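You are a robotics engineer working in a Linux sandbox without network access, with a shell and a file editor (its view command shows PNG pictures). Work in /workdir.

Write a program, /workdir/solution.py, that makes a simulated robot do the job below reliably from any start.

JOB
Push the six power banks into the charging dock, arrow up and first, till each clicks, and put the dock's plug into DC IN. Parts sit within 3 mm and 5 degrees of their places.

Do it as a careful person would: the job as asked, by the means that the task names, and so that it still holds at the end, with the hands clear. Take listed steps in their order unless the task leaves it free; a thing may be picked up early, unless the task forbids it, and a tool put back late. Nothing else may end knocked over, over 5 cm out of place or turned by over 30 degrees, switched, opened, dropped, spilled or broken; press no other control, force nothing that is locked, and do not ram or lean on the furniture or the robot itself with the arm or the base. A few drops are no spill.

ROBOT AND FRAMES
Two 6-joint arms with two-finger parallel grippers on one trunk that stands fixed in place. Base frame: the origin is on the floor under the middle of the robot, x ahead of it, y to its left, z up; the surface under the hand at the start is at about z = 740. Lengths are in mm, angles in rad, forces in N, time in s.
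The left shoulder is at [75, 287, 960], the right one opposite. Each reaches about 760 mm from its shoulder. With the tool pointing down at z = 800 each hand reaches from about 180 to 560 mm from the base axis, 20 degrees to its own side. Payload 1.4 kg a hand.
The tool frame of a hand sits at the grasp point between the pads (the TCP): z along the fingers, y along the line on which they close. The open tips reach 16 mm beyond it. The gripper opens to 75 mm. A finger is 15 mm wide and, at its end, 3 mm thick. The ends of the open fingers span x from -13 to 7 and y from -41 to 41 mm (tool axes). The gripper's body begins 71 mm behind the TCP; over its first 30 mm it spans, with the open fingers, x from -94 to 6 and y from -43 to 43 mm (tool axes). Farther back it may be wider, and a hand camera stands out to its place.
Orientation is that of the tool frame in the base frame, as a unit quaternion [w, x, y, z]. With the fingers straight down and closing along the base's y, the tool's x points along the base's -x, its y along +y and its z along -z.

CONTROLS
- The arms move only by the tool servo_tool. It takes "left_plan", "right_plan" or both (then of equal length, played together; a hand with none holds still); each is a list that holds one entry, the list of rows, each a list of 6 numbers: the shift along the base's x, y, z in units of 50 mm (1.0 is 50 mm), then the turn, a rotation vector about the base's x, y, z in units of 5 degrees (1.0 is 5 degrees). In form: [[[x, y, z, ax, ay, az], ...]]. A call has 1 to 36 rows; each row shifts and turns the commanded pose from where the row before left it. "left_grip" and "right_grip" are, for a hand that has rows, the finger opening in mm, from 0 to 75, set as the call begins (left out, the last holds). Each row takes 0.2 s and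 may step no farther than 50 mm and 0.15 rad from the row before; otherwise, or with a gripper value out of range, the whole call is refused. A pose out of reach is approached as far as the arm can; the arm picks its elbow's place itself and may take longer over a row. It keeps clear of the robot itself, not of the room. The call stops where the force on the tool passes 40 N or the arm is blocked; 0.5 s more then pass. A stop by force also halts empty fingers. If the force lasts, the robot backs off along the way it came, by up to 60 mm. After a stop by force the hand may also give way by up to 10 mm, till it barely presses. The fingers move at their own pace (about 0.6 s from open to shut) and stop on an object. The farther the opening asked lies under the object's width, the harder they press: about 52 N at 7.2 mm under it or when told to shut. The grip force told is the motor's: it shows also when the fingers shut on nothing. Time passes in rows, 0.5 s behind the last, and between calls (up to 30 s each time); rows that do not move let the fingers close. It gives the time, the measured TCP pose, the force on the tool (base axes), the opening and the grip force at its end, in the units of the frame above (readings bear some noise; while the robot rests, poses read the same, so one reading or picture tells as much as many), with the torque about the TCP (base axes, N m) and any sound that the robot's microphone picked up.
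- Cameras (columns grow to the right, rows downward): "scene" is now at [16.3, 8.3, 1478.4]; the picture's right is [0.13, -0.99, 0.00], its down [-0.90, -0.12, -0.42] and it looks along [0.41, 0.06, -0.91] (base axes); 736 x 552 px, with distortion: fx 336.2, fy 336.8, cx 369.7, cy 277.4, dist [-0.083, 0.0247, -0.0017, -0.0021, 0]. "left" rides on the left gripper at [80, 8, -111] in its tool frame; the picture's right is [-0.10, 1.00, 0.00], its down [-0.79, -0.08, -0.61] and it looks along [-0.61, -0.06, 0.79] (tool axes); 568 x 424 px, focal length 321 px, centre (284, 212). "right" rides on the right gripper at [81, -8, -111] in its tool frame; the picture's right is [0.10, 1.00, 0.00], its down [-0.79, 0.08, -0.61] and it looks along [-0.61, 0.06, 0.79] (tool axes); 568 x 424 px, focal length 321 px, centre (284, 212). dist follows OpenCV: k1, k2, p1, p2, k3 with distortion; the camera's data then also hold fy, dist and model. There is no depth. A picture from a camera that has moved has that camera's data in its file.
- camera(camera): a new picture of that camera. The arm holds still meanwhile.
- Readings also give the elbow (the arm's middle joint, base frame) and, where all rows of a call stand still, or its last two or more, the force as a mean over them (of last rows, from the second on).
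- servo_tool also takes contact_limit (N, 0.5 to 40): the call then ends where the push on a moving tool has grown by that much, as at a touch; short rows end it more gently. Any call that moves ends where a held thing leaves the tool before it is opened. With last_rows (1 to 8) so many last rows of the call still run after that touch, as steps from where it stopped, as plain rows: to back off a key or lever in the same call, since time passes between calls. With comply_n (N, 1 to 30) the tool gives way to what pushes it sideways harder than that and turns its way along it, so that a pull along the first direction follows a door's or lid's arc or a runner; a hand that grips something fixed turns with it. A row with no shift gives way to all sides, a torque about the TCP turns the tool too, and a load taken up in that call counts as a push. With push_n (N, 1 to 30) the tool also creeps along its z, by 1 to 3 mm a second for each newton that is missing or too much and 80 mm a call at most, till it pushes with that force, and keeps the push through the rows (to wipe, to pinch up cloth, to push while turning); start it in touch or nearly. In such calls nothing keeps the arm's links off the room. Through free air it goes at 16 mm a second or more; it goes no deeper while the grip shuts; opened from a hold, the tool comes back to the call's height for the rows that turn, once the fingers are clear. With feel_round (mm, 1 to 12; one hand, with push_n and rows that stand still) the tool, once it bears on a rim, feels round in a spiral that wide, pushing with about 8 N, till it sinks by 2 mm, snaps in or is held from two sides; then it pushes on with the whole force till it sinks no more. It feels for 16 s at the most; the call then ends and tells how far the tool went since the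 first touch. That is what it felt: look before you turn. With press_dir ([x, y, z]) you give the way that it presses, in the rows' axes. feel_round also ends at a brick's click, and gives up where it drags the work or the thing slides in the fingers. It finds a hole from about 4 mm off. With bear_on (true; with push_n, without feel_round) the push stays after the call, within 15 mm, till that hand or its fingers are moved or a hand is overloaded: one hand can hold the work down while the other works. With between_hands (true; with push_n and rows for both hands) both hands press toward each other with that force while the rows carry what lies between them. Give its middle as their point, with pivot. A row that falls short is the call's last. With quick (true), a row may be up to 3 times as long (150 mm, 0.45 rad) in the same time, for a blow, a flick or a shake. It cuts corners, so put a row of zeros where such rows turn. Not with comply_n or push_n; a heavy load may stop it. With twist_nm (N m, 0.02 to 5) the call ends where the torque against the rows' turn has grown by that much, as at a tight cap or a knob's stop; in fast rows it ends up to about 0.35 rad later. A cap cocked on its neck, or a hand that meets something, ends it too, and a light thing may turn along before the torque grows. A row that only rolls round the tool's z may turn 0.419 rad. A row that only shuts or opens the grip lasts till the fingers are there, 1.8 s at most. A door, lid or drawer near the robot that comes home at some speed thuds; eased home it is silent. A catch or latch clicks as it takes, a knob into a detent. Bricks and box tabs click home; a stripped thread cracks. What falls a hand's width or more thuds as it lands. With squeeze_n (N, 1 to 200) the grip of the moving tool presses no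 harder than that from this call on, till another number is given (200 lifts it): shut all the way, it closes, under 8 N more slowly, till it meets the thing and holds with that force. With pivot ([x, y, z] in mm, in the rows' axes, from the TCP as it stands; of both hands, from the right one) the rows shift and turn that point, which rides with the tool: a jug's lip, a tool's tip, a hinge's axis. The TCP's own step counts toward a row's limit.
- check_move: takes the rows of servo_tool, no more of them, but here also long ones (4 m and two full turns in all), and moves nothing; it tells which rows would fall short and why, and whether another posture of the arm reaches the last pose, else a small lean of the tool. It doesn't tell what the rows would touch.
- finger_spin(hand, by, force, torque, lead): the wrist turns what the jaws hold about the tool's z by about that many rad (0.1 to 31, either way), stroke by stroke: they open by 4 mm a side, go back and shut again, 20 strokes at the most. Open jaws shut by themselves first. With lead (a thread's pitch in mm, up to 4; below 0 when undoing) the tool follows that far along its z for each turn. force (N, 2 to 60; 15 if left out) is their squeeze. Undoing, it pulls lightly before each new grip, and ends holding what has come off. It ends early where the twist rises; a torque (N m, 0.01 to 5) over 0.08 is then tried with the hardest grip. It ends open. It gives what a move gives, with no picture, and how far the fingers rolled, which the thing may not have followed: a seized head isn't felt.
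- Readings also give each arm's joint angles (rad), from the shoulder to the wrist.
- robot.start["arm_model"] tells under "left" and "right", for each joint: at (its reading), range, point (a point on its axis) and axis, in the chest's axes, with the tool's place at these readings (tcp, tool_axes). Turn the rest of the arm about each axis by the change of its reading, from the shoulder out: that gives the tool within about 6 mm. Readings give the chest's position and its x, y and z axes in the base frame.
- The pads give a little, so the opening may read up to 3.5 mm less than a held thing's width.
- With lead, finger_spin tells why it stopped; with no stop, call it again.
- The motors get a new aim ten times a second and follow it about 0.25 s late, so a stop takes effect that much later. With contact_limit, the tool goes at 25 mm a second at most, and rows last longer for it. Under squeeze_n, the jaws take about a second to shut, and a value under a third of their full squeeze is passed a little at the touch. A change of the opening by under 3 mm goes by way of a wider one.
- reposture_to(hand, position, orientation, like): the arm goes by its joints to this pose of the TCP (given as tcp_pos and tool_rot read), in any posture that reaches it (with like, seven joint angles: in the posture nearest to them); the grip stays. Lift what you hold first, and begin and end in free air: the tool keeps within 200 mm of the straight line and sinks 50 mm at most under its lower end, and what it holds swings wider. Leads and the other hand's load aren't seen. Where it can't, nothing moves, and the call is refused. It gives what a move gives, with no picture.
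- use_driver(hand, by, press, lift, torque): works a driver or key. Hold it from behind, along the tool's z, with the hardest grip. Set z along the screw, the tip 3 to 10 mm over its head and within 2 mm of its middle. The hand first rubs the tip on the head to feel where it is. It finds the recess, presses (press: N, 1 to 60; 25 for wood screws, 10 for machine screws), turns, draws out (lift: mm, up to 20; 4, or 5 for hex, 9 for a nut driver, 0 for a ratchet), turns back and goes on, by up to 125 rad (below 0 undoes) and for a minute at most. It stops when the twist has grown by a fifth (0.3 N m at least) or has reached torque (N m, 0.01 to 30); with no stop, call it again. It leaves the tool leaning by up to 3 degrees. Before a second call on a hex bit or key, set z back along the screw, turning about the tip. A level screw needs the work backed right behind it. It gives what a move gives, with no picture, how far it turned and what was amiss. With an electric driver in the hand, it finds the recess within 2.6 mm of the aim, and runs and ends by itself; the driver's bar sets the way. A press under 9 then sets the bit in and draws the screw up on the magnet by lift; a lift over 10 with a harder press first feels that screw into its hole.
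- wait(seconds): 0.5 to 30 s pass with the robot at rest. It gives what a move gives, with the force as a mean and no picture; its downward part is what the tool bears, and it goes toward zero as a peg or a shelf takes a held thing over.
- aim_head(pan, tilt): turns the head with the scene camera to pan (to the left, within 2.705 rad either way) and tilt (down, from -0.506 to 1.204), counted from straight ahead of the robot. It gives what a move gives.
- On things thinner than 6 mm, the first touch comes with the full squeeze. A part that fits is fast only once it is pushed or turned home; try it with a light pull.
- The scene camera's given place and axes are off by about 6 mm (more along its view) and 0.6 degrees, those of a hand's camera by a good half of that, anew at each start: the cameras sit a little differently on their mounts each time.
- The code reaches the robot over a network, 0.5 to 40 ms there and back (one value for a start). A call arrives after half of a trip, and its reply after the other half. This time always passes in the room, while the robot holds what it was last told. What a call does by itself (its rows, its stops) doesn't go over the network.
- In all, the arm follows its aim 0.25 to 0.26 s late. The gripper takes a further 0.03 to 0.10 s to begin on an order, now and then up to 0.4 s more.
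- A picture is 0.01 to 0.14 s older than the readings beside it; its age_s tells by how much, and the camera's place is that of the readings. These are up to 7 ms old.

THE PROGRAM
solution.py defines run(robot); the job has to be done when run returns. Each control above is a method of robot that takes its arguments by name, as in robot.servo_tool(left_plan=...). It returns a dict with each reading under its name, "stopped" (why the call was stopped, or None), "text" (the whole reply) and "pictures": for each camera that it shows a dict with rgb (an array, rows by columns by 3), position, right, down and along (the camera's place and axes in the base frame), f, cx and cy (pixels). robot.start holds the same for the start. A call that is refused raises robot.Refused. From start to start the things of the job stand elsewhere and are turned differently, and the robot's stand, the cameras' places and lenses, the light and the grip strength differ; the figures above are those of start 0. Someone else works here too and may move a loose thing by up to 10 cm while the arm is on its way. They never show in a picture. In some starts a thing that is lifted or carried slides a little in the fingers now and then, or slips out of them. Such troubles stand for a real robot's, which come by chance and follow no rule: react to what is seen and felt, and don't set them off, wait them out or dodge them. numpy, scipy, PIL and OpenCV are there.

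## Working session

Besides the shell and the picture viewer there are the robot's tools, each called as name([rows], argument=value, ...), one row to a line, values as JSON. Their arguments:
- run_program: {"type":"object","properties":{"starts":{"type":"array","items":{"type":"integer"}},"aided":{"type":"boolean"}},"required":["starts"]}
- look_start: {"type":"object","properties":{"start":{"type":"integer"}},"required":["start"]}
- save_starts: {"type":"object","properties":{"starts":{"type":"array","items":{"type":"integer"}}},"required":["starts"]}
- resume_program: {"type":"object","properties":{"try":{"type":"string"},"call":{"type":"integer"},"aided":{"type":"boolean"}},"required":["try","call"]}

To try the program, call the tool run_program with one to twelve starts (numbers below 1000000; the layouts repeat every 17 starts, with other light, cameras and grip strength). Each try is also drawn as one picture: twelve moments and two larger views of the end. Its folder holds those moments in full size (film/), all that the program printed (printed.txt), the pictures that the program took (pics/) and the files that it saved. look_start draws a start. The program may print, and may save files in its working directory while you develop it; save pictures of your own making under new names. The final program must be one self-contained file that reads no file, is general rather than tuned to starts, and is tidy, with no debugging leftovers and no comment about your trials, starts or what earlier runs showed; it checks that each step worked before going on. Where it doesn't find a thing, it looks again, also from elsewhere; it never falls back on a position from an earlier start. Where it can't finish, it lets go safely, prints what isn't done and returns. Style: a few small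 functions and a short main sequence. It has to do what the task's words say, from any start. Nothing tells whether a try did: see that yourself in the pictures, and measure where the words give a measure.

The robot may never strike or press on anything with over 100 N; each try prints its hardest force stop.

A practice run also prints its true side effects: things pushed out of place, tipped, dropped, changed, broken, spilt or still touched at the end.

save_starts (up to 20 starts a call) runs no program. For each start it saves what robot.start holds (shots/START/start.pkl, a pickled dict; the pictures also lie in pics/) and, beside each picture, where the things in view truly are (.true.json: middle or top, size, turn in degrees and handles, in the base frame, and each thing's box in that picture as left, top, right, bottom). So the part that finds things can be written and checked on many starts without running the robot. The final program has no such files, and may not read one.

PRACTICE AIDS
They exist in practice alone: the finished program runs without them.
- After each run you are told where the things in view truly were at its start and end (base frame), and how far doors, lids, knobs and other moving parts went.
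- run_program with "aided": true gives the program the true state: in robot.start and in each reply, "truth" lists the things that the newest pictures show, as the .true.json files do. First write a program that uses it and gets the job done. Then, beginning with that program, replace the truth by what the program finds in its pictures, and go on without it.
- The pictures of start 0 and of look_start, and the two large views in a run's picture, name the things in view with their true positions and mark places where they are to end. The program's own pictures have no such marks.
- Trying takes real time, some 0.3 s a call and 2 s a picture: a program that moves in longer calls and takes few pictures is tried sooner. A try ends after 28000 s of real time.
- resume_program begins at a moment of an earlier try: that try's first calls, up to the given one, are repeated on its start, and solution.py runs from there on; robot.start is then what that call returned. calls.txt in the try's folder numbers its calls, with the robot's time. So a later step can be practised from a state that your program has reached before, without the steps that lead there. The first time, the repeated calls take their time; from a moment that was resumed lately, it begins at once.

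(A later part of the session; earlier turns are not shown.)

View /workdir/runs/035_start229/film.png

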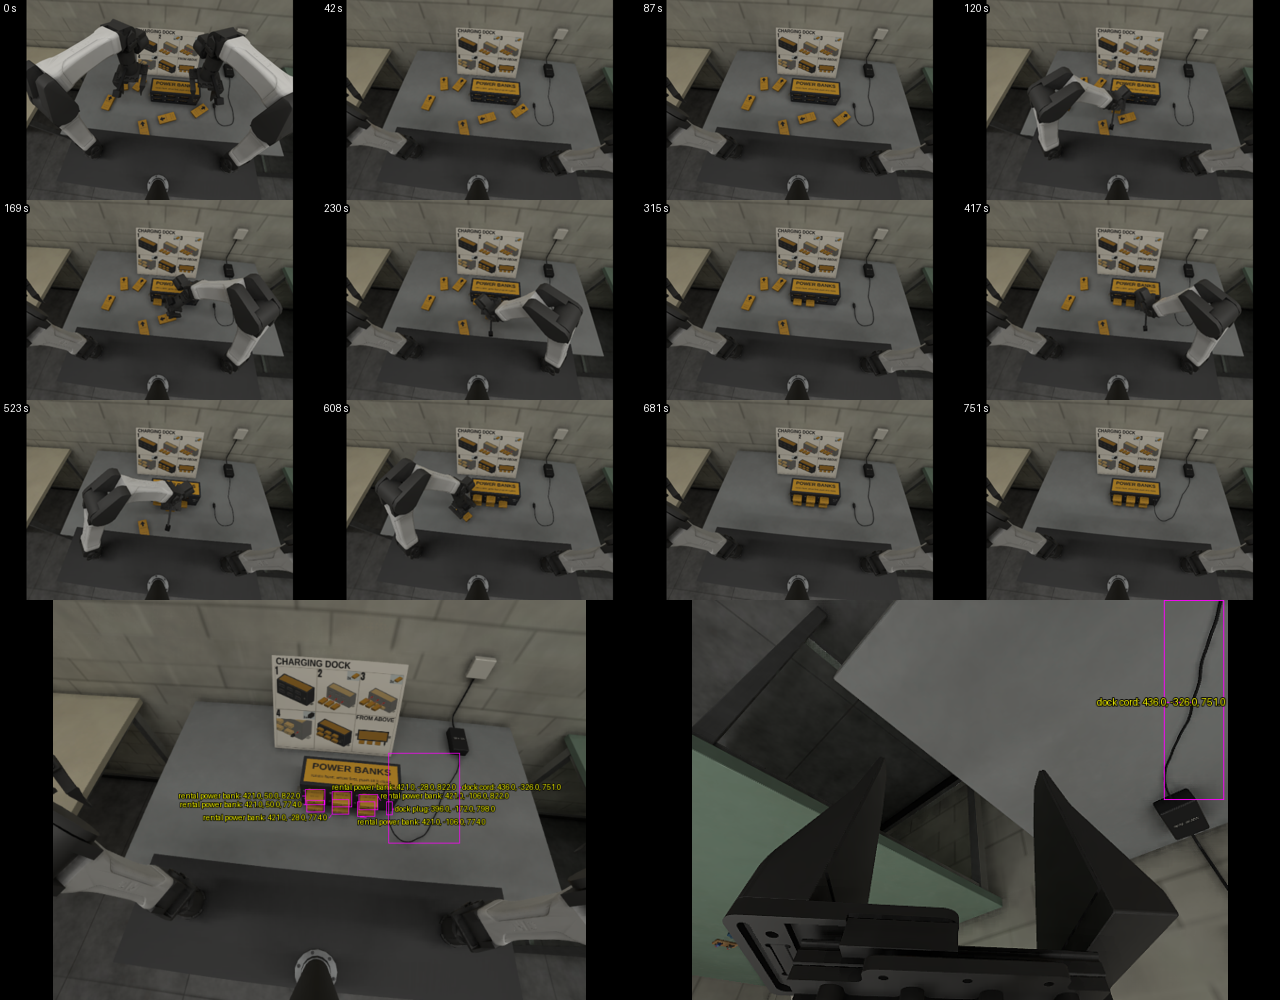

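run_program(starts=[250,251,252,253,254,255,256,257,258,259,260,261])

```text
start 250: the program ran to its end; ended at 531 s after 222 calls; force stops 0; side effects: none; picture: runs/036_start250/film.png
truly, at the start (base frame, mm): rental power bank middle [470.0, 187.0, 749.0], turned -102.0 degrees; rental power bank middle [474.0, 344.0, 749.0], turned -86.0 degrees; rental power bank middle [297.0, 105.0, 749.0], turned -72.0 degrees; rental power bank middle [300.0, 249.0, 749.0], turned -90.0 degrees; rental power bank middle [352.0, -31.0, 749.0], turned -30.0 degrees; rental power bank middle [345.0, -236.0, 749.0], turned -153.0 degrees; dock plug middle [428.0, -329.0, 747.0], turned -84.0 degrees; dock cord middle [467.0, -417.0, 743.0]
truly, at the end (base frame, mm): rental power bank middle [471.0, 50.0, 774.0], turned -90.0 degrees; rental power bank middle [471.0, 50.0, 822.0], turned -90.0 degrees; rental power bank middle [471.0, -28.0, 822.0], turned -90.0 degrees; rental power bank middle [471.0, -106.0, 822.0], turned -90.0 degrees; rental power bank middle [471.0, -28.0, 774.0], turned -90.0 degrees; rental power bank middle [471.0, -106.0, 774.0], turned -90.0 degrees; dock plug middle [446.0, -172.0, 798.0], turned -89.0 degrees
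advance: the power bank does not lie as it seemed to
All six power banks and the plug have clicked home.

start 251: the program ran to its end; ended at 544 s after 227 calls; force stops 0; side effects: none; picture: runs/036_start251/film.png
truly, at the start (base frame, mm): rental power bank middle [575.0, 204.0, 749.0], turned -107.0 degrees; rental power bank middle [550.0, 305.0, 749.0], turned -96.0 degrees; rental power bank middle [382.0, 141.0, 749.0], turned -40.0 degrees; rental power bank middle [377.0, 293.0, 749.0], turned -122.0 degrees; rental power bank middle [355.0, -8.0, 749.0], turned -10.0 degrees; rental power bank middle [460.0, -140.0, 749.0], turned -148.0 degrees; dock plug middle [534.0, -272.0, 747.0], turned -90.0 degrees; dock cord middle [569.0, -391.0, 743.0]
truly, at the end (base frame, mm): rental power bank middle [571.0, -28.0, 774.0], turned -90.0 degrees; rental power bank middle [571.0, -28.0, 822.0], turned -90.0 degrees; rental power bank middle [571.0, -106.0, 774.0], turned -90.0 degrees; rental power bank middle [571.0, -106.0, 822.0], turned -90.0 degrees; rental power bank middle [571.0, 50.0, 822.0], turned -90.0 degrees; rental power bank middle [571.0, 50.0, 774.0], turned -90.0 degrees; dock plug middle [546.0, -172.0, 798.0], turned -90.0 degrees
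advance: the plug doesn't go into DC IN
All six power banks and the plug have clicked home.

start 252: the program ran to its end; ended at 474 s after 197 calls; force stops 0; side effects: none; picture: runs/036_start252/film.png
truly, at the start (base frame, mm): rental power bank middle [550.0, 187.0, 749.0], turned -98.0 degrees; rental power bank middle [643.0, 306.0, 749.0], turned -95.0 degrees; rental power bank middle [339.0, 102.0, 749.0], turned -104.0 degrees; rental power bank middle [353.0, 321.0, 749.0], turned -72.0 degrees; rental power bank middle [402.0, -37.0, 749.0], turned -11.0 degrees; rental power bank middle [404.0, -199.0, 749.0], turned 170.0 degrees; dock plug middle [479.0, -332.0, 747.0], turned -91.0 degrees; dock cord middle [517.0, -413.0, 743.0]
truly, at the end (base frame, mm): rental power bank middle [521.0, 50.0, 774.0], turned -90.0 degrees; rental power bank middle [521.0, 50.0, 822.0], turned -90.0 degrees; rental power bank middle [521.0, -28.0, 822.0], turned -90.0 degrees; rental power bank middle [521.0, -106.0, 822.0], turned -90.0 degrees; rental power bank middle [521.0, -28.0, 774.0], turned -90.0 degrees; rental power bank middle [521.0, -106.0, 774.0], turned -90.0 degrees; dock plug middle [496.0, -172.0, 798.0], turned -90.0 degrees
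All six power banks and the plug have clicked home.

start 253: the program ran to its end; ended at 461 s after 180 calls; force stops 0; side effects: none; picture: runs/036_start253/film.png
truly, at the start (base frame, mm): rental power bank middle [511.0, 183.0, 749.0], turned -68.0 degrees; rental power bank middle [567.0, 300.0, 749.0], turned -135.0 degrees; rental power bank middle [345.0, 96.0, 749.0], turned -42.0 degrees; rental power bank middle [372.0, 243.0, 749.0], turned -127.0 degrees; rental power bank middle [378.0, -37.0, 749.0], turned -25.0 degrees; rental power bank middle [366.0, -170.0, 749.0], turned 166.0 degrees; dock plug middle [461.0, -280.0, 747.0], turned -93.0 degrees; dock cord middle [476.0, -391.0, 743.0]
truly, at the end (base frame, mm): rental power bank middle [471.0, -28.0, 774.0], turned -90.0 degrees; rental power bank middle [471.0, -106.0, 822.0], turned -90.0 degrees; rental power bank middle [471.0, 50.0, 822.0], turned -90.0 degrees; rental power bank middle [471.0, -28.0, 822.0], turned -90.0 degrees; rental power bank middle [471.0, 50.0, 774.0], turned -90.0 degrees; rental power bank middle [471.0, -106.0, 774.0], turned -90.0 degrees; dock plug middle [446.0, -172.0, 798.0], turned -90.0 degrees
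All six power banks and the plug have clicked home.

start 254: the program ran to its end; ended at 517 s after 214 calls; force stops 0; side effects: none; picture: runs/036_start254/film.png
truly, at the start (base frame, mm): rental power bank middle [593.0, 217.0, 749.0], turned -101.0 degrees; rental power bank middle [538.0, 326.0, 749.0], turned -96.0 degrees; rental power bank middle [366.0, 146.0, 749.0], turned -43.0 degrees; rental power bank middle [319.0, 347.0, 749.0], turned -83.0 degrees; rental power bank middle [440.0, -97.0, 749.0], turned -19.0 degrees; rental power bank middle [341.0, -191.0, 749.0], turned 170.0 degrees; dock plug middle [460.0, -276.0, 747.0], turned -87.0 degrees
truly, at the end (base frame, mm): rental power bank middle [521.0, 22.0, 774.0], turned -90.0 degrees; rental power bank middle [521.0, 22.0, 822.0], turned -90.0 degrees; rental power bank middle [521.0, -56.0, 774.0], turned -90.0 degrees; rental power bank middle [521.0, -56.0, 822.0], turned -90.0 degrees; rental power bank middle [521.0, 100.0, 774.0], turned -90.0 degrees; rental power bank middle [521.0, 100.0, 822.0], turned -90.0 degrees; dock plug middle [496.0, -122.0, 798.0], turned -90.0 degrees
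All six power banks and the plug have clicked home.

start 255: the program ran to its end; ended at 642 s after 256 calls; force stops 0; side effects: none; picture: runs/036_start255/film.png
truly, at the start (base frame, mm): rental power bank middle [438.0, 203.0, 749.0], turned -77.0 degrees; rental power bank middle [498.0, 333.0, 749.0], turned -100.0 degrees; rental power bank middle [277.0, 131.0, 749.0], turned -50.0 degrees; rental power bank middle [327.0, 329.0, 749.0], turned -119.0 degrees; rental power bank middle [212.0, -15.0, 749.0], turned -13.0 degrees; rental power bank middle [344.0, -48.0, 749.0], turned -169.0 degrees; dock plug middle [365.0, -269.0, 747.0], turned -89.0 degrees; dock cord middle [415.0, -390.0, 743.0]; dock leaflet middle [654.0, -20.0, 873.0], turned -81.0 degrees
truly, at the end (base frame, mm): rental power bank middle [421.0, -28.0, 774.0], turned -90.0 degrees; rental power bank middle [421.0, 50.0, 822.0], turned -90.0 degrees; rental power bank middle [421.0, -28.0, 822.0], turned -90.0 degrees; rental power bank middle [421.0, -106.0, 774.0], turned -90.0 degrees; rental power bank middle [421.0, -106.0, 822.0], turned -90.0 degrees; rental power bank middle [421.0, 50.0, 774.0], turned -90.0 degrees; dock plug middle [396.0, -172.0, 798.0], turned -90.0 degrees; dock cord middle [434.0, -334.0, 752.0]
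advance: the power bank does not lie as it seemed to
All six power banks and the plug have clicked home.

start 256: the program ran to its end; ended at 496 s after 222 calls; force stops 0; side effects: none; picture: runs/036_start256/film.png
truly, at the start (base frame, mm): rental power bank middle [393.0, 520.0, 749.0], turned -19.0 degrees; rental power bank middle [291.0, 556.0, 749.0], turned -41.0 degrees; rental power bank middle [348.0, 308.0, 749.0], turned -35.0 degrees; rental power bank middle [292.0, 435.0, 749.0], turned -47.0 degrees; rental power bank middle [541.0, 160.0, 749.0], turned 35.0 degrees; rental power bank middle [502.0, 61.0, 749.0], turned -109.0 degrees; dock plug middle [657.0, 108.0, 747.0], turned -49.0 degrees
truly, at the end (base frame, mm): rental power bank middle [494.0, 313.0, 774.0], turned -45.0 degrees; rental power bank middle [494.0, 313.0, 822.0], turned -45.0 degrees; rental power bank middle [439.0, 368.0, 774.0], turned -45.0 degrees; rental power bank middle [549.0, 258.0, 822.0], turned -45.0 degrees; rental power bank middle [549.0, 258.0, 774.0], turned -45.0 degrees; rental power bank middle [439.0, 368.0, 822.0], turned -45.0 degrees; dock plug middle [578.0, 194.0, 798.0], turned -45.0 degrees
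advance: the power bank does not lie as it seemed to
All six power banks and the plug have clicked home.

start 257: the program ran to its end; ended at 483 s after 190 calls; force stops 0; side effects: none; picture: runs/036_start257/film.png
truly, at the start (base frame, mm): rental power bank middle [516.0, 50.0, 749.0], turned -83.0 degrees; rental power bank middle [515.0, 234.0, 749.0], turned -134.0 degrees; rental power bank middle [336.0, 47.0, 749.0], turned -59.0 degrees; rental power bank middle [359.0, 215.0, 749.0], turned -85.0 degrees; rental power bank middle [366.0, -108.0, 749.0], turned 14.0 degrees; rental power bank middle [377.0, -302.0, 749.0], turned -179.0 degrees; dock plug middle [457.0, -386.0, 747.0], turned -87.0 degrees
truly, at the end (base frame, mm): rental power bank middle [521.0, -50.0, 774.0], turned -90.0 degrees; rental power bank middle [521.0, -128.0, 822.0], turned -90.0 degrees; rental power bank middle [521.0, -50.0, 822.0], turned -90.0 degrees; rental power bank middle [521.0, -206.0, 822.0], turned -90.0 degrees; rental power bank middle [521.0, -128.0, 774.0], turned -90.0 degrees; rental power bank middle [521.0, -206.0, 774.0], turned -90.0 degrees; dock plug middle [496.0, -272.0, 798.0], turned -90.0 degrees
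All six power banks and the plug have clicked home.

start 258: the program ran to its end; ended at 811 s after 319 calls; force stops 0; side effects: none; picture: runs/036_start258/film.png
truly, at the start (base frame, mm): rental power bank middle [421.0, 156.0, 749.0], turned -96.0 degrees; rental power bank middle [451.0, 267.0, 749.0], turned -101.0 degrees; rental power bank middle [317.0, 73.0, 749.0], turned -85.0 degrees; rental power bank middle [231.0, 210.0, 749.0], turned -75.0 degrees; rental power bank middle [311.0, -90.0, 749.0], turned -33.0 degrees; rental power bank middle [316.0, -239.0, 749.0], turned -174.0 degrees; dock plug middle [412.0, -346.0, 747.0], turned -95.0 degrees; dock cord middle [426.0, -447.0, 743.0]; dock leaflet middle [623.0, -14.0, 873.0], turned -91.0 degrees
truly, at the end (base frame, mm): rental power bank middle [421.0, 0.0, 822.0], turned -90.0 degrees; rental power bank middle [421.0, -78.0, 822.0], turned -90.0 degrees; rental power bank middle [421.0, -78.0, 774.0], turned -90.0 degrees; rental power bank middle [421.0, -156.0, 822.0], turned -90.0 degrees; rental power bank middle [421.0, 0.0, 774.0], turned -90.0 degrees; rental power bank middle [421.0, -156.0, 774.0], turned -90.0 degrees; dock plug middle [395.0, -222.0, 799.0], turned -89.0 degrees; dock cord middle [435.0, -381.0, 753.0]
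advance: the power bank does not lie as it seemed to
advance: the power bank sits too badly in the fingers
advance: the power bank has left the fingers
All six power banks and the plug have clicked home.

start 259: the program ran to its end; ended at 579 s after 237 calls; force stops 0; side effects: none; picture: runs/036_start259/film.png
truly, at the start (base frame, mm): rental power bank middle [524.0, 91.0, 749.0], turned -100.0 degrees; rental power bank middle [519.0, 241.0, 749.0], turned -107.0 degrees; rental power bank middle [361.0, -25.0, 749.0], turned -83.0 degrees; rental power bank middle [296.0, 176.0, 749.0], turned -95.0 degrees; rental power bank middle [272.0, -136.0, 749.0], turned -6.0 degrees; rental power bank middle [396.0, -145.0, 749.0], turned -175.0 degrees; dock plug middle [472.0, -395.0, 747.0], turned -94.0 degrees
truly, at the end (base frame, mm): rental power bank middle [471.0, -50.0, 822.0], turned -90.0 degrees; rental power bank middle [471.0, -128.0, 822.0], turned -90.0 degrees; rental power bank middle [471.0, -128.0, 774.0], turned -90.0 degrees; rental power bank middle [471.0, -206.0, 822.0], turned -90.0 degrees; rental power bank middle [471.0, -206.0, 774.0], turned -90.0 degrees; rental power bank middle [471.0, -50.0, 774.0], turned -90.0 degrees; dock plug middle [446.0, -272.0, 798.0], turned -90.0 degrees; dock cord middle [485.0, -432.0, 752.0]
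advance: the power bank does not lie as it seemed to
advance: the power bank has left the fingers
advance: the power bank does not lie as it seemed to
All six power banks and the plug have clicked home.

start 260: the program ran to its end; ended at 566 s after 235 calls; force stops 0; side effects: none; picture: runs/036_start260/film.png
truly, at the start (base frame, mm): rental power bank middle [424.0, 58.0, 749.0], turned -71.0 degrees; rental power bank middle [406.0, 190.0, 749.0], turned -91.0 degrees; rental power bank middle [275.0, -7.0, 749.0], turned -82.0 degrees; rental power bank middle [240.0, 170.0, 749.0], turned -115.0 degrees; rental power bank middle [223.0, -129.0, 749.0], turned 11.0 degrees; rental power bank middle [244.0, -322.0, 749.0], turned 154.0 degrees; dock plug middle [422.0, -384.0, 747.0], turned -92.0 degrees; dock cord middle [428.0, -493.0, 743.0]
truly, at the end (base frame, mm): rental power bank middle [421.0, -50.0, 774.0], turned -90.0 degrees; rental power bank middle [421.0, -128.0, 774.0], turned -90.0 degrees; rental power bank middle [421.0, -206.0, 774.0], turned -90.0 degrees; rental power bank middle [421.0, -206.0, 822.0], turned -90.0 degrees; rental power bank middle [421.0, -50.0, 822.0], turned -90.0 degrees; rental power bank middle [421.0, -128.0, 822.0], turned -90.0 degrees; dock plug middle [396.0, -272.0, 798.0], turned -90.0 degrees; dock cord middle [434.0, -432.0, 752.0]
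All six power banks and the plug have clicked home.

start 261: the program ran to its end; ended at 490 s after 201 calls; force stops 0; side effects: none; picture: runs/036_start261/film.png
truly, at the start (base frame, mm): rental power bank middle [569.0, 288.0, 749.0], turned -101.0 degrees; rental power bank middle [534.0, 412.0, 749.0], turned -107.0 degrees; rental power bank middle [330.0, 241.0, 749.0], turned -55.0 degrees; rental power bank middle [382.0, 375.0, 749.0], turned -90.0 degrees; rental power bank middle [375.0, 95.0, 749.0], turned -24.0 degrees; rental power bank middle [392.0, -78.0, 749.0], turned -157.0 degrees; dock plug middle [466.0, -215.0, 747.0], turned -92.0 degrees; dock cord middle [514.0, -309.0, 743.0]
truly, at the end (base frame, mm): rental power bank middle [521.0, -6.0, 774.0], turned -90.0 degrees; rental power bank middle [521.0, 72.0, 822.0], turned -90.0 degrees; rental power bank middle [521.0, -6.0, 822.0], turned -90.0 degrees; rental power bank middle [521.0, 150.0, 822.0], turned -90.0 degrees; rental power bank middle [521.0, 72.0, 774.0], turned -90.0 degrees; rental power bank middle [521.0, 150.0, 774.0], turned -90.0 degrees; dock plug middle [496.0, -72.0, 798.0], turned -90.0 degrees
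advance: the power bank does not lie as it seemed to
All six power banks and the plug have clicked home.
```

run_program(starts=[262,263,264,265,266,272,273,275,277,280,281,285])

```text
start 262: the program ran to its end; ended at 475 s after 198 calls; force stops 0; side effects: none; picture: runs/037_start262/film.png
truly, at the start (base frame, mm): rental power bank middle [543.0, 132.0, 749.0], turned -54.0 degrees; rental power bank middle [614.0, 242.0, 749.0], turned -111.0 degrees; rental power bank middle [388.0, 77.0, 749.0], turned -50.0 degrees; rental power bank middle [398.0, 256.0, 749.0], turned -83.0 degrees; rental power bank middle [399.0, -64.0, 749.0], turned -26.0 degrees; rental power bank middle [403.0, -203.0, 749.0], turned -166.0 degrees; dock cord middle [526.0, -440.0, 743.0]
truly, at the end (base frame, mm): rental power bank middle [521.0, 0.0, 774.0], turned -90.0 degrees; rental power bank middle [521.0, -78.0, 822.0], turned -90.0 degrees; rental power bank middle [521.0, 0.0, 822.0], turned -90.0 degrees; rental power bank middle [521.0, -156.0, 822.0], turned -90.0 degrees; rental power bank middle [521.0, -78.0, 774.0], turned -90.0 degrees; rental power bank middle [521.0, -156.0, 774.0], turned -90.0 degrees; dock plug middle [496.0, -222.0, 798.0], turned -91.0 degrees
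All six power banks and the plug have clicked home.

start 263: the program ran to its end; ended at 636 s after 254 calls; force stops 0; side effects: none; picture: runs/037_start263/film.png
truly, at the start (base frame, mm): rental power bank middle [523.0, 188.0, 749.0], turned -116.0 degrees; rental power bank middle [519.0, 295.0, 749.0], turned -76.0 degrees; rental power bank middle [220.0, 112.0, 749.0], turned -70.0 degrees; rental power bank middle [365.0, 361.0, 749.0], turned -100.0 degrees; rental power bank middle [299.0, -16.0, 749.0], turned 22.0 degrees; rental power bank middle [368.0, -215.0, 749.0], turned -142.0 degrees; dock plug middle [419.0, -312.0, 747.0], turned -88.0 degrees; dock cord middle [427.0, -403.0, 743.0]
truly, at the end (base frame, mm): rental power bank middle [421.0, -28.0, 774.0], turned -90.0 degrees; rental power bank middle [421.0, 50.0, 822.0], turned -90.0 degrees; rental power bank middle [421.0, -106.0, 822.0], turned -90.0 degrees; rental power bank middle [421.0, -28.0, 822.0], turned -90.0 degrees; rental power bank middle [421.0, -106.0, 774.0], turned -90.0 degrees; rental power bank middle [421.0, 50.0, 774.0], turned -90.0 degrees; dock plug middle [396.0, -172.0, 798.0], turned -90.0 degrees; dock cord middle [436.0, -327.0, 751.0]
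All six power banks and the plug have clicked home.

start 264: the program ran to its end; ended at 612 s after 245 calls; force stops 0; side effects: none; picture: runs/037_start264/film.png
truly, at the start (base frame, mm): rental power bank middle [448.0, 142.0, 749.0], turned -89.0 degrees; rental power bank middle [493.0, 283.0, 749.0], turned -96.0 degrees; rental power bank middle [227.0, 87.0, 749.0], turned -73.0 degrees; rental power bank middle [363.0, 298.0, 749.0], turned -71.0 degrees; rental power bank middle [327.0, -150.0, 749.0], turned -8.0 degrees; rental power bank middle [237.0, -174.0, 749.0], turned -164.0 degrees; dock plug middle [429.0, -382.0, 747.0], turned -87.0 degrees; dock cord middle [429.0, -461.0, 743.0]
truly, at the end (base frame, mm): rental power bank middle [421.0, -78.0, 774.0], turned -90.0 degrees; rental power bank middle [421.0, -156.0, 774.0], turned -90.0 degrees; rental power bank middle [421.0, -156.0, 822.0], turned -90.0 degrees; rental power bank middle [421.0, 0.0, 822.0], turned -90.0 degrees; rental power bank middle [421.0, 0.0, 774.0], turned -90.0 degrees; rental power bank middle [421.0, -78.0, 822.0], turned -90.0 degrees; dock plug middle [396.0, -222.0, 798.0], turned -89.0 degrees; dock cord middle [436.0, -377.0, 751.0]
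All six power banks and the plug have clicked home.

start 265: the program ran to its end; ended at 473 s after 189 calls; force stops 0; side effects: none; picture: runs/037_start265/film.png
truly, at the start (base frame, mm): rental power bank middle [494.0, 261.0, 749.0], turned -98.0 degrees; rental power bank middle [587.0, 355.0, 749.0], turned -112.0 degrees; rental power bank middle [368.0, 166.0, 749.0], turned -63.0 degrees; rental power bank middle [318.0, 325.0, 749.0], turned -81.0 degrees; rental power bank middle [382.0, -87.0, 749.0], turned -18.0 degrees; rental power bank middle [275.0, -46.0, 749.0], turned -147.0 degrees; dock plug middle [462.0, -261.0, 747.0], turned -93.0 degrees; dock cord middle [475.0, -352.0, 743.0]
truly, at the end (base frame, mm): rental power bank middle [471.0, -56.0, 774.0], turned -90.0 degrees; rental power bank middle [471.0, 100.0, 822.0], turned -90.0 degrees; rental power bank middle [471.0, 22.0, 774.0], turned -90.0 degrees; rental power bank middle [471.0, -56.0, 822.0], turned -90.0 degrees; rental power bank middle [471.0, 100.0, 774.0], turned -90.0 degrees; rental power bank middle [471.0, 22.0, 822.0], turned -90.0 degrees; dock plug middle [446.0, -122.0, 798.0], turned -90.0 degrees
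All six power banks and the plug have clicked home.

start 266: the program ran to its end; ended at 520 s after 219 calls; force stops 0; side effects: none; picture: runs/037_start266/film.png
truly, at the start (base frame, mm): rental power bank middle [538.0, 130.0, 749.0], turned -120.0 degrees; rental power bank middle [591.0, 255.0, 749.0], turned -115.0 degrees; rental power bank middle [285.0, 61.0, 749.0], turned -82.0 degrees; rental power bank middle [394.0, 272.0, 749.0], turned -130.0 degrees; rental power bank middle [363.0, -92.0, 749.0], turned -5.0 degrees; rental power bank middle [309.0, -294.0, 749.0], turned -172.0 degrees; dock plug middle [466.0, -394.0, 747.0], turned -97.0 degrees; dock cord middle [476.0, -462.0, 743.0]
truly, at the end (base frame, mm): rental power bank middle [471.0, 0.0, 774.0], turned -90.0 degrees; rental power bank middle [471.0, -78.0, 822.0], turned -90.0 degrees; rental power bank middle [471.0, -156.0, 822.0], turned -90.0 degrees; rental power bank middle [471.0, 0.0, 822.0], turned -90.0 degrees; rental power bank middle [471.0, -78.0, 774.0], turned -90.0 degrees; rental power bank middle [471.0, -156.0, 774.0], turned -90.0 degrees; dock plug middle [446.0, -222.0, 798.0], turned -89.0 degrees; dock cord middle [487.0, -376.0, 752.0]
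All six power banks and the plug have clicked home.

start 272: the program ran to its end; ended at 567 s after 241 calls; force stops 0; side effects: none; picture: runs/037_start272/film.png
truly, at the start (base frame, mm): rental power bank middle [438.0, 203.0, 749.0], turned -77.0 degrees; rental power bank middle [498.0, 333.0, 749.0], turned -100.0 degrees; rental power bank middle [277.0, 131.0, 749.0], turned -50.0 degrees; rental power bank middle [327.0, 329.0, 749.0], turned -119.0 degrees; rental power bank middle [212.0, -15.0, 749.0], turned -13.0 degrees; rental power bank middle [344.0, -48.0, 749.0], turned -169.0 degrees; dock plug middle [365.0, -269.0, 747.0], turned -89.0 degrees; dock cord middle [415.0, -390.0, 743.0]; dock leaflet middle [654.0, -19.0, 873.0], turned -81.0 degrees
truly, at the end (base frame, mm): rental power bank middle [421.0, -28.0, 774.0], turned -90.0 degrees; rental power bank middle [421.0, 50.0, 822.0], turned -90.0 degrees; rental power bank middle [421.0, -28.0, 822.0], turned -90.0 degrees; rental power bank middle [421.0, -106.0, 774.0], turned -90.0 degrees; rental power bank middle [421.0, -106.0, 822.0], turned -90.0 degrees; rental power bank middle [421.0, 50.0, 774.0], turned -90.0 degrees; dock plug middle [396.0, -172.0, 798.0], turned -90.0 degrees; dock cord middle [434.0, -333.0, 752.0]
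All six power banks and the plug have clicked home.

start 273: the program ran to its end; ended at 491 s after 221 calls; force stops 0; side effects: none; picture: runs/037_start273/film.png
truly, at the start (base frame, mm): rental power bank middle [393.0, 520.0, 749.0], turned -19.0 degrees; rental power bank middle [291.0, 556.0, 749.0], turned -41.0 degrees; rental power bank middle [348.0, 308.0, 749.0], turned -35.0 degrees; rental power bank middle [292.0, 435.0, 749.0], turned -47.0 degrees; rental power bank middle [541.0, 160.0, 749.0], turned 35.0 degrees; rental power bank middle [502.0, 61.0, 749.0], turned -109.0 degrees; dock plug middle [657.0, 108.0, 747.0], turned -49.0 degrees
truly, at the end (base frame, mm): rental power bank middle [494.0, 313.0, 774.0], turned -45.0 degrees; rental power bank middle [494.0, 313.0, 822.0], turned -45.0 degrees; rental power bank middle [439.0, 368.0, 774.0], turned -45.0 degrees; rental power bank middle [549.0, 258.0, 822.0], turned -45.0 degrees; rental power bank middle [439.0, 368.0, 822.0], turned -45.0 degrees; rental power bank middle [549.0, 258.0, 774.0], turned -45.0 degrees; dock plug middle [578.0, 194.0, 798.0], turned -46.0 degrees
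All six power banks and the plug have clicked home.

start 275: the program ran to its end; ended at 579 s after 239 calls; force stops 0; side effects: none; picture: runs/037_start275/film.png
truly, at the start (base frame, mm): rental power bank middle [421.0, 156.0, 749.0], turned -96.0 degrees; rental power bank middle [451.0, 267.0, 749.0], turned -101.0 degrees; rental power bank middle [317.0, 73.0, 749.0], turned -85.0 degrees; rental power bank middle [231.0, 210.0, 749.0], turned -75.0 degrees; rental power bank middle [311.0, -90.0, 749.0], turned -33.0 degrees; rental power bank middle [316.0, -239.0, 749.0], turned -174.0 degrees; dock plug middle [412.0, -346.0, 747.0], turned -95.0 degrees; dock leaflet middle [623.0, -14.0, 873.0], turned -91.0 degrees; dock cord middle [426.0, -447.0, 743.0]
truly, at the end (base frame, mm): rental power bank middle [421.0, 0.0, 822.0], turned -90.0 degrees; rental power bank middle [421.0, -78.0, 822.0], turned -90.0 degrees; rental power bank middle [421.0, 0.0, 774.0], turned -90.0 degrees; rental power bank middle [421.0, -156.0, 822.0], turned -90.0 degrees; rental power bank middle [421.0, -78.0, 774.0], turned -90.0 degrees; rental power bank middle [421.0, -156.0, 774.0], turned -90.0 degrees; dock plug middle [395.0, -222.0, 798.0], turned -91.0 degrees; dock cord middle [435.0, -381.0, 752.0]
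All six power banks and the plug have clicked home.

start 277: the program ran to its end; ended at 909 s after 345 calls; force stops 0; side effects: none; picture: runs/037_start277/film.png
truly, at the start (base frame, mm): rental power bank middle [424.0, 58.0, 749.0], turned -71.0 degrees; rental power bank middle [406.0, 191.0, 749.0], turned -91.0 degrees; rental power bank middle [275.0, -7.0, 749.0], turned -82.0 degrees; rental power bank middle [240.0, 171.0, 749.0], turned -115.0 degrees; rental power bank middle [223.0, -129.0, 749.0], turned 11.0 degrees; rental power bank middle [244.0, -322.0, 749.0], turned 154.0 degrees; dock plug middle [422.0, -384.0, 747.0], turned -92.0 degrees; dock cord middle [428.0, -493.0, 743.0]
truly, at the end (base frame, mm): rental power bank middle [421.0, -50.0, 774.0], turned -90.0 degrees; rental power bank middle [421.0, -128.0, 774.0], turned -90.0 degrees; rental power bank middle [421.0, -206.0, 774.0], turned -90.0 degrees; rental power bank middle [421.0, -206.0, 822.0], turned -90.0 degrees; rental power bank middle [421.0, -128.0, 822.0], turned -90.0 degrees; rental power bank middle [421.0, -50.0, 822.0], turned -90.0 degrees; dock plug middle [396.0, -272.0, 798.0], turned -88.0 degrees; dock cord middle [434.0, -432.0, 752.0]
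advance: the power bank does not lie as it seemed to
advance: the power bank does not lie as it seemed to
advance: the power bank does not lie as it seemed to
All six power banks and the plug have clicked home.

start 280: the program ran to its end; ended at 718 s after 279 calls; force stops 0; side effects: none; picture: runs/037_start280/film.png
truly, at the start (base frame, mm): rental power bank middle [523.0, 188.0, 749.0], turned -116.0 degrees; rental power bank middle [519.0, 295.0, 749.0], turned -76.0 degrees; rental power bank middle [220.0, 112.0, 749.0], turned -70.0 degrees; rental power bank middle [365.0, 361.0, 749.0], turned -100.0 degrees; rental power bank middle [299.0, -16.0, 749.0], turned 22.0 degrees; rental power bank middle [368.0, -215.0, 749.0], turned -142.0 degrees; dock plug middle [419.0, -312.0, 747.0], turned -88.0 degrees; dock cord middle [427.0, -403.0, 743.0]
truly, at the end (base frame, mm): rental power bank middle [421.0, -28.0, 774.0], turned -90.0 degrees; rental power bank middle [421.0, 50.0, 822.0], turned -90.0 degrees; rental power bank middle [421.0, -106.0, 822.0], turned -90.0 degrees; rental power bank middle [421.0, -28.0, 822.0], turned -90.0 degrees; rental power bank middle [421.0, -106.0, 774.0], turned -90.0 degrees; rental power bank middle [421.0, 50.0, 774.0], turned -90.0 degrees; dock plug middle [396.0, -172.0, 798.0], turned -90.0 degrees; dock cord middle [436.0, -327.0, 751.0]
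advance: the power bank does not lie as it seemed to
All six power banks and the plug have clicked home.

start 281: the program ran to its end; ended at 644 s after 261 calls; force stops 0; side effects: none; picture: runs/037_start281/film.png
truly, at the start (base frame, mm): rental power bank middle [448.0, 142.0, 749.0], turned -89.0 degrees; rental power bank middle [493.0, 283.0, 749.0], turned -96.0 degrees; rental power bank middle [227.0, 87.0, 749.0], turned -73.0 degrees; rental power bank middle [363.0, 298.0, 749.0], turned -71.0 degrees; rental power bank middle [327.0, -150.0, 749.0], turned -8.0 degrees; rental power bank middle [237.0, -174.0, 749.0], turned -164.0 degrees; dock plug middle [429.0, -382.0, 747.0], turned -87.0 degrees; dock cord middle [429.0, -461.0, 743.0]
truly, at the end (base frame, mm): rental power bank middle [421.0, -78.0, 774.0], turned -90.0 degrees; rental power bank middle [421.0, -156.0, 774.0], turned -90.0 degrees; rental power bank middle [421.0, -156.0, 822.0], turned -90.0 degrees; rental power bank middle [421.0, 0.0, 822.0], turned -90.0 degrees; rental power bank middle [421.0, 0.0, 774.0], turned -90.0 degrees; rental power bank middle [421.0, -78.0, 822.0], turned -90.0 degrees; dock plug middle [396.0, -222.0, 798.0], turned -90.0 degrees; dock cord middle [437.0, -376.0, 751.0]
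advance: the power bank has left the fingers
advance: the power bank has left the fingers
All six power banks and the plug have clicked home.

start 285: the program ran to its end; ended at 454 s after 169 calls; force stops 0; side effects: none; picture: runs/037_start285/film.png
truly, at the start (base frame, mm): rental power bank middle [575.0, 204.0, 749.0], turned -107.0 degrees; rental power bank middle [550.0, 305.0, 749.0], turned -96.0 degrees; rental power bank middle [382.0, 141.0, 749.0], turned -40.0 degrees; rental power bank middle [377.0, 293.0, 749.0], turned -122.0 degrees; rental power bank middle [355.0, -8.0, 749.0], turned -10.0 degrees; rental power bank middle [460.0, -140.0, 749.0], turned -148.0 degrees; dock plug middle [534.0, -272.0, 747.0], turned -90.0 degrees; dock cord middle [569.0, -391.0, 743.0]
truly, at the end (base frame, mm): rental power bank middle [571.0, -28.0, 774.0], turned -90.0 degrees; rental power bank middle [571.0, -28.0, 822.0], turned -90.0 degrees; rental power bank middle [571.0, -106.0, 774.0], turned -90.0 degrees; rental power bank middle [571.0, -106.0, 822.0], turned -90.0 degrees; rental power bank middle [571.0, 50.0, 822.0], turned -90.0 degrees; rental power bank middle [571.0, 50.0, 774.0], turned -90.0 degrees; dock plug middle [546.0, -172.0, 798.0], turned -90.0 degrees
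All six power banks and the plug have clicked home.
```

View /workdir/runs/036_start258/film.png

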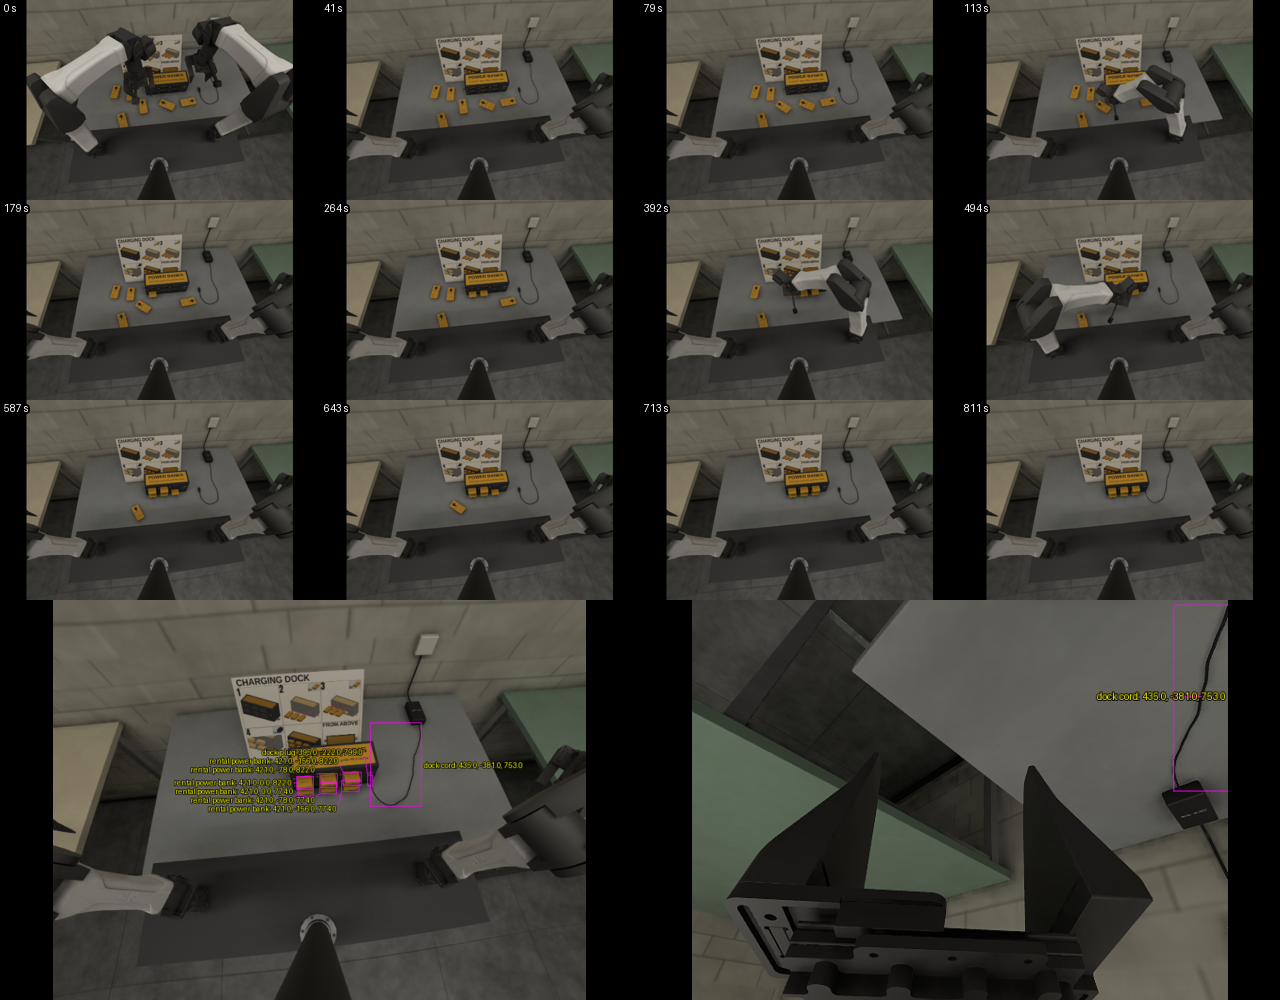

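View /workdir/runs/037_start277/film.png

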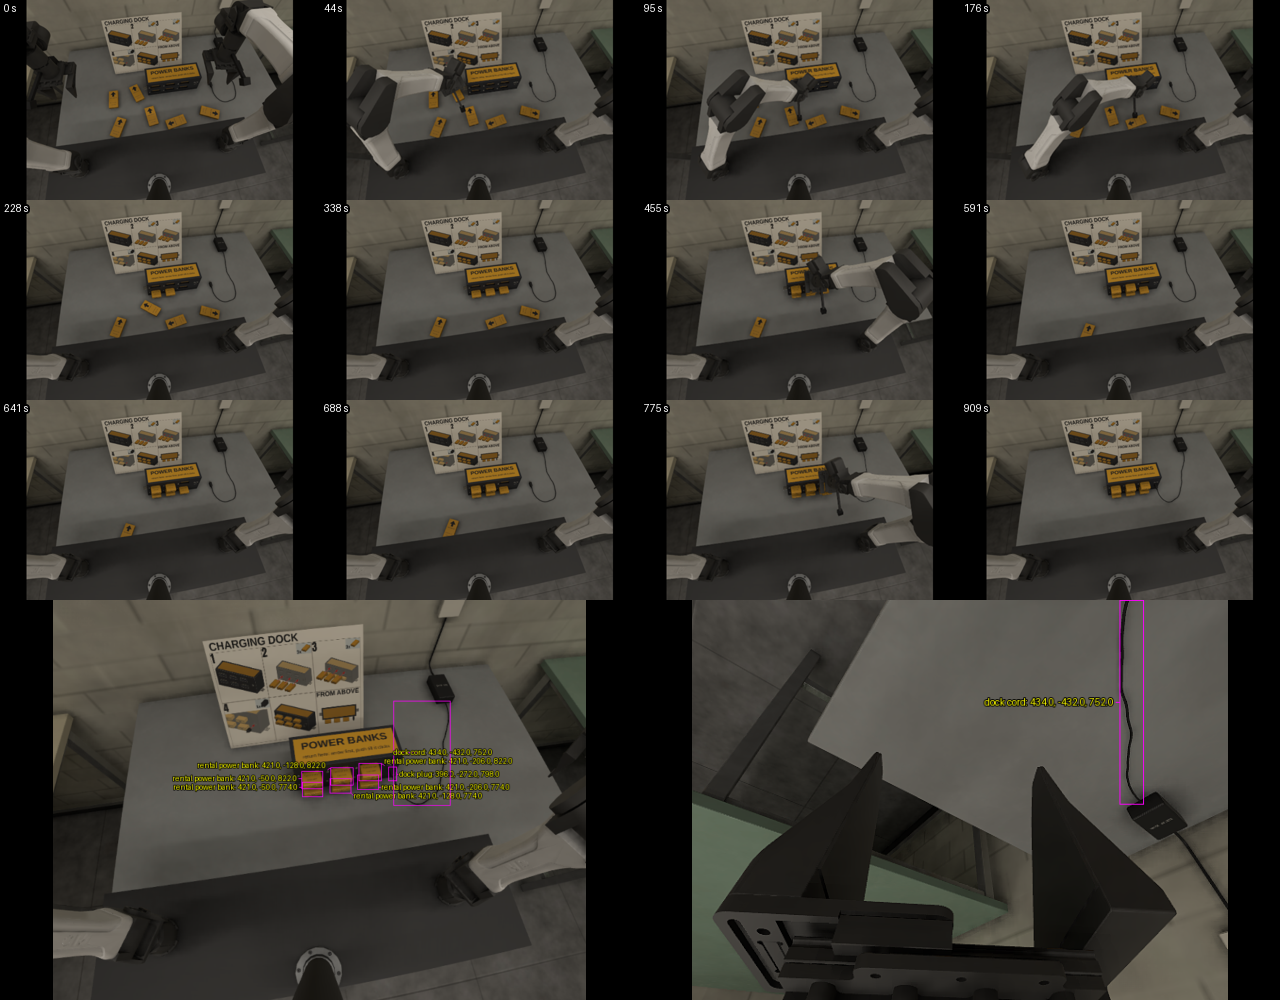

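```bash
cd /workdir && ls runs/037_start277 runs/037_start277/pics | head -40; for d in runs/037_start277 runs/036_start250; do [ -f $d/solution.py ] && cmp $d/solution.py solution.py && echo same $d; done; grep -n "#" solution.py | grep -v "# ------" ; grep -c "" runs/037_start277/calls.txt; grep -n "scene" runs/037_start277/calls.txt | cut -c1-120 | head -60; for d in runs/03[67]_start*; do echo $d $(grep -c "left the fingers" $d/printed.txt) $(grep -c "does not lie" $d/printed.txt) $(grep -c "sits too" $d/printed.txt) $(grep -c "doesn't go" $d/printed.txt) $(grep -c "All six" $d/printed.txt); done
```

```text
runs/037_start277:
calls.txt
film
film.png
pics
printed.txt
solution.py

runs/037_start277/pics:
000_left.json
000_left.png
000_right.json
000_right.png
000_scene.json
000_scene.png
004_scene.json
004_scene.png
007_left.json
007_left.png
009_left.json
009_left.png
014_right.json
014_right.png
016_right.json
016_right.png
019_scene.json
019_scene.png
023_left.json
023_left.png
025_left.json
025_left.png
031_left.json
031_left.png
034_left.json
034_left.png
039_left.json
039_left.png
046_left.json
046_left.png
058_scene.json
same runs/037_start277
same runs/036_start250
27:STIFFNESS = np.array([2000., 2000., 2000., 210., 240., 200.])  # N mm a degree, from shoulder to wrist
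28:# A finger from its end upward, in tool axes: z, least x, most x, thickness.
32:# nose: from the middle to the leading end; depth: how far that goes in; opening: of the fingers round it.
251:# Points of a model, the picture directions in which they were measured, where they were seen and how
252:# exactly, and the weight of all that was sought.
323:# A printed mark: its middle, the step on the thing for a step down its pattern (2 px a step), and a blur.
346:# The jack and its rim, the slots' numbers and the ends of their strips; a bank's arrow and its port.
623:        self.tried = []  # plans that came to nothing for the socket in hand
656:        self.load, self.source = None, None  # what it holds, posed in the tool's frame, and as it lay before
689:        if "snap" in heard or "pop" in heard:  # a catch snaps as it takes and pops as it lets go
708:                if "out of reach" not in reply["text"]:  # something holds the arm back, so stop pushing at it
795:# Tool poses in a part's frame: as the fingers come down, and once they hold it (they squeeze the plug straight).
797:# A hand takes a thing to its socket or, if a spot is given, to that spot; with no holding pose it drags it there.
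800:LINE_OF_SIGHT = np.linspace((80, 0, -111, 0), (15, 0, 44, 0), 20)  # from a hand's camera to what the fingers hover over
801:BEFORE, PART_WAY = -8., 36.  # depths of a nose: safely before its socket, and so far in that a bank stays there
811:    awkward += 2 * (tilt < 5) * (along < -30)  # the gripper would hide the dock's marks
942:# How far a thing may be from a guess at its pose, if it lies flat and if it need not.
944:FINGERS_BOX = (frame(-43, 0, -26), np.array([108., 134., 92.]))  # dark like the plug, so painted out in its search
1337:            if -2.5 < nose(hand, socket)[2] < 5:  # on the jack's rim the hand is turned aside
345
runs/036_start250 0 1 0 0 1
runs/036_start251 0 0 0 1 1
runs/036_start252 0 0 0 0 1
runs/036_start253 0 0 0 0 1
runs/036_start254 0 0 0 0 1
runs/036_start255 0 1 0 0 1
runs/036_start256 0 1 0 0 1
runs/036_start257 0 0 0 0 1
runs/036_start258 1 1 1 0 1
runs/036_start259 1 2 0 0 1
runs/036_start260 0 0 0 0 1
runs/036_start261 0 1 0 0 1
runs/037_start262 0 0 0 0 1
runs/037_start263 0 0 0 0 1
runs/037_start264 0 0 0 0 1
runs/037_start265 0 0 0 0 1
runs/037_start266 0 0 0 0 1
runs/037_start272 0 0 0 0 1
runs/037_start273 0 0 0 0 1
runs/037_start275 0 0 0 0 1
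runs/037_start277 0 3 0 0 1
runs/037_start280 0 1 0 0 1
runs/037_start281 2 0 0 0 1
runs/037_start285 0 0 0 0 1
```

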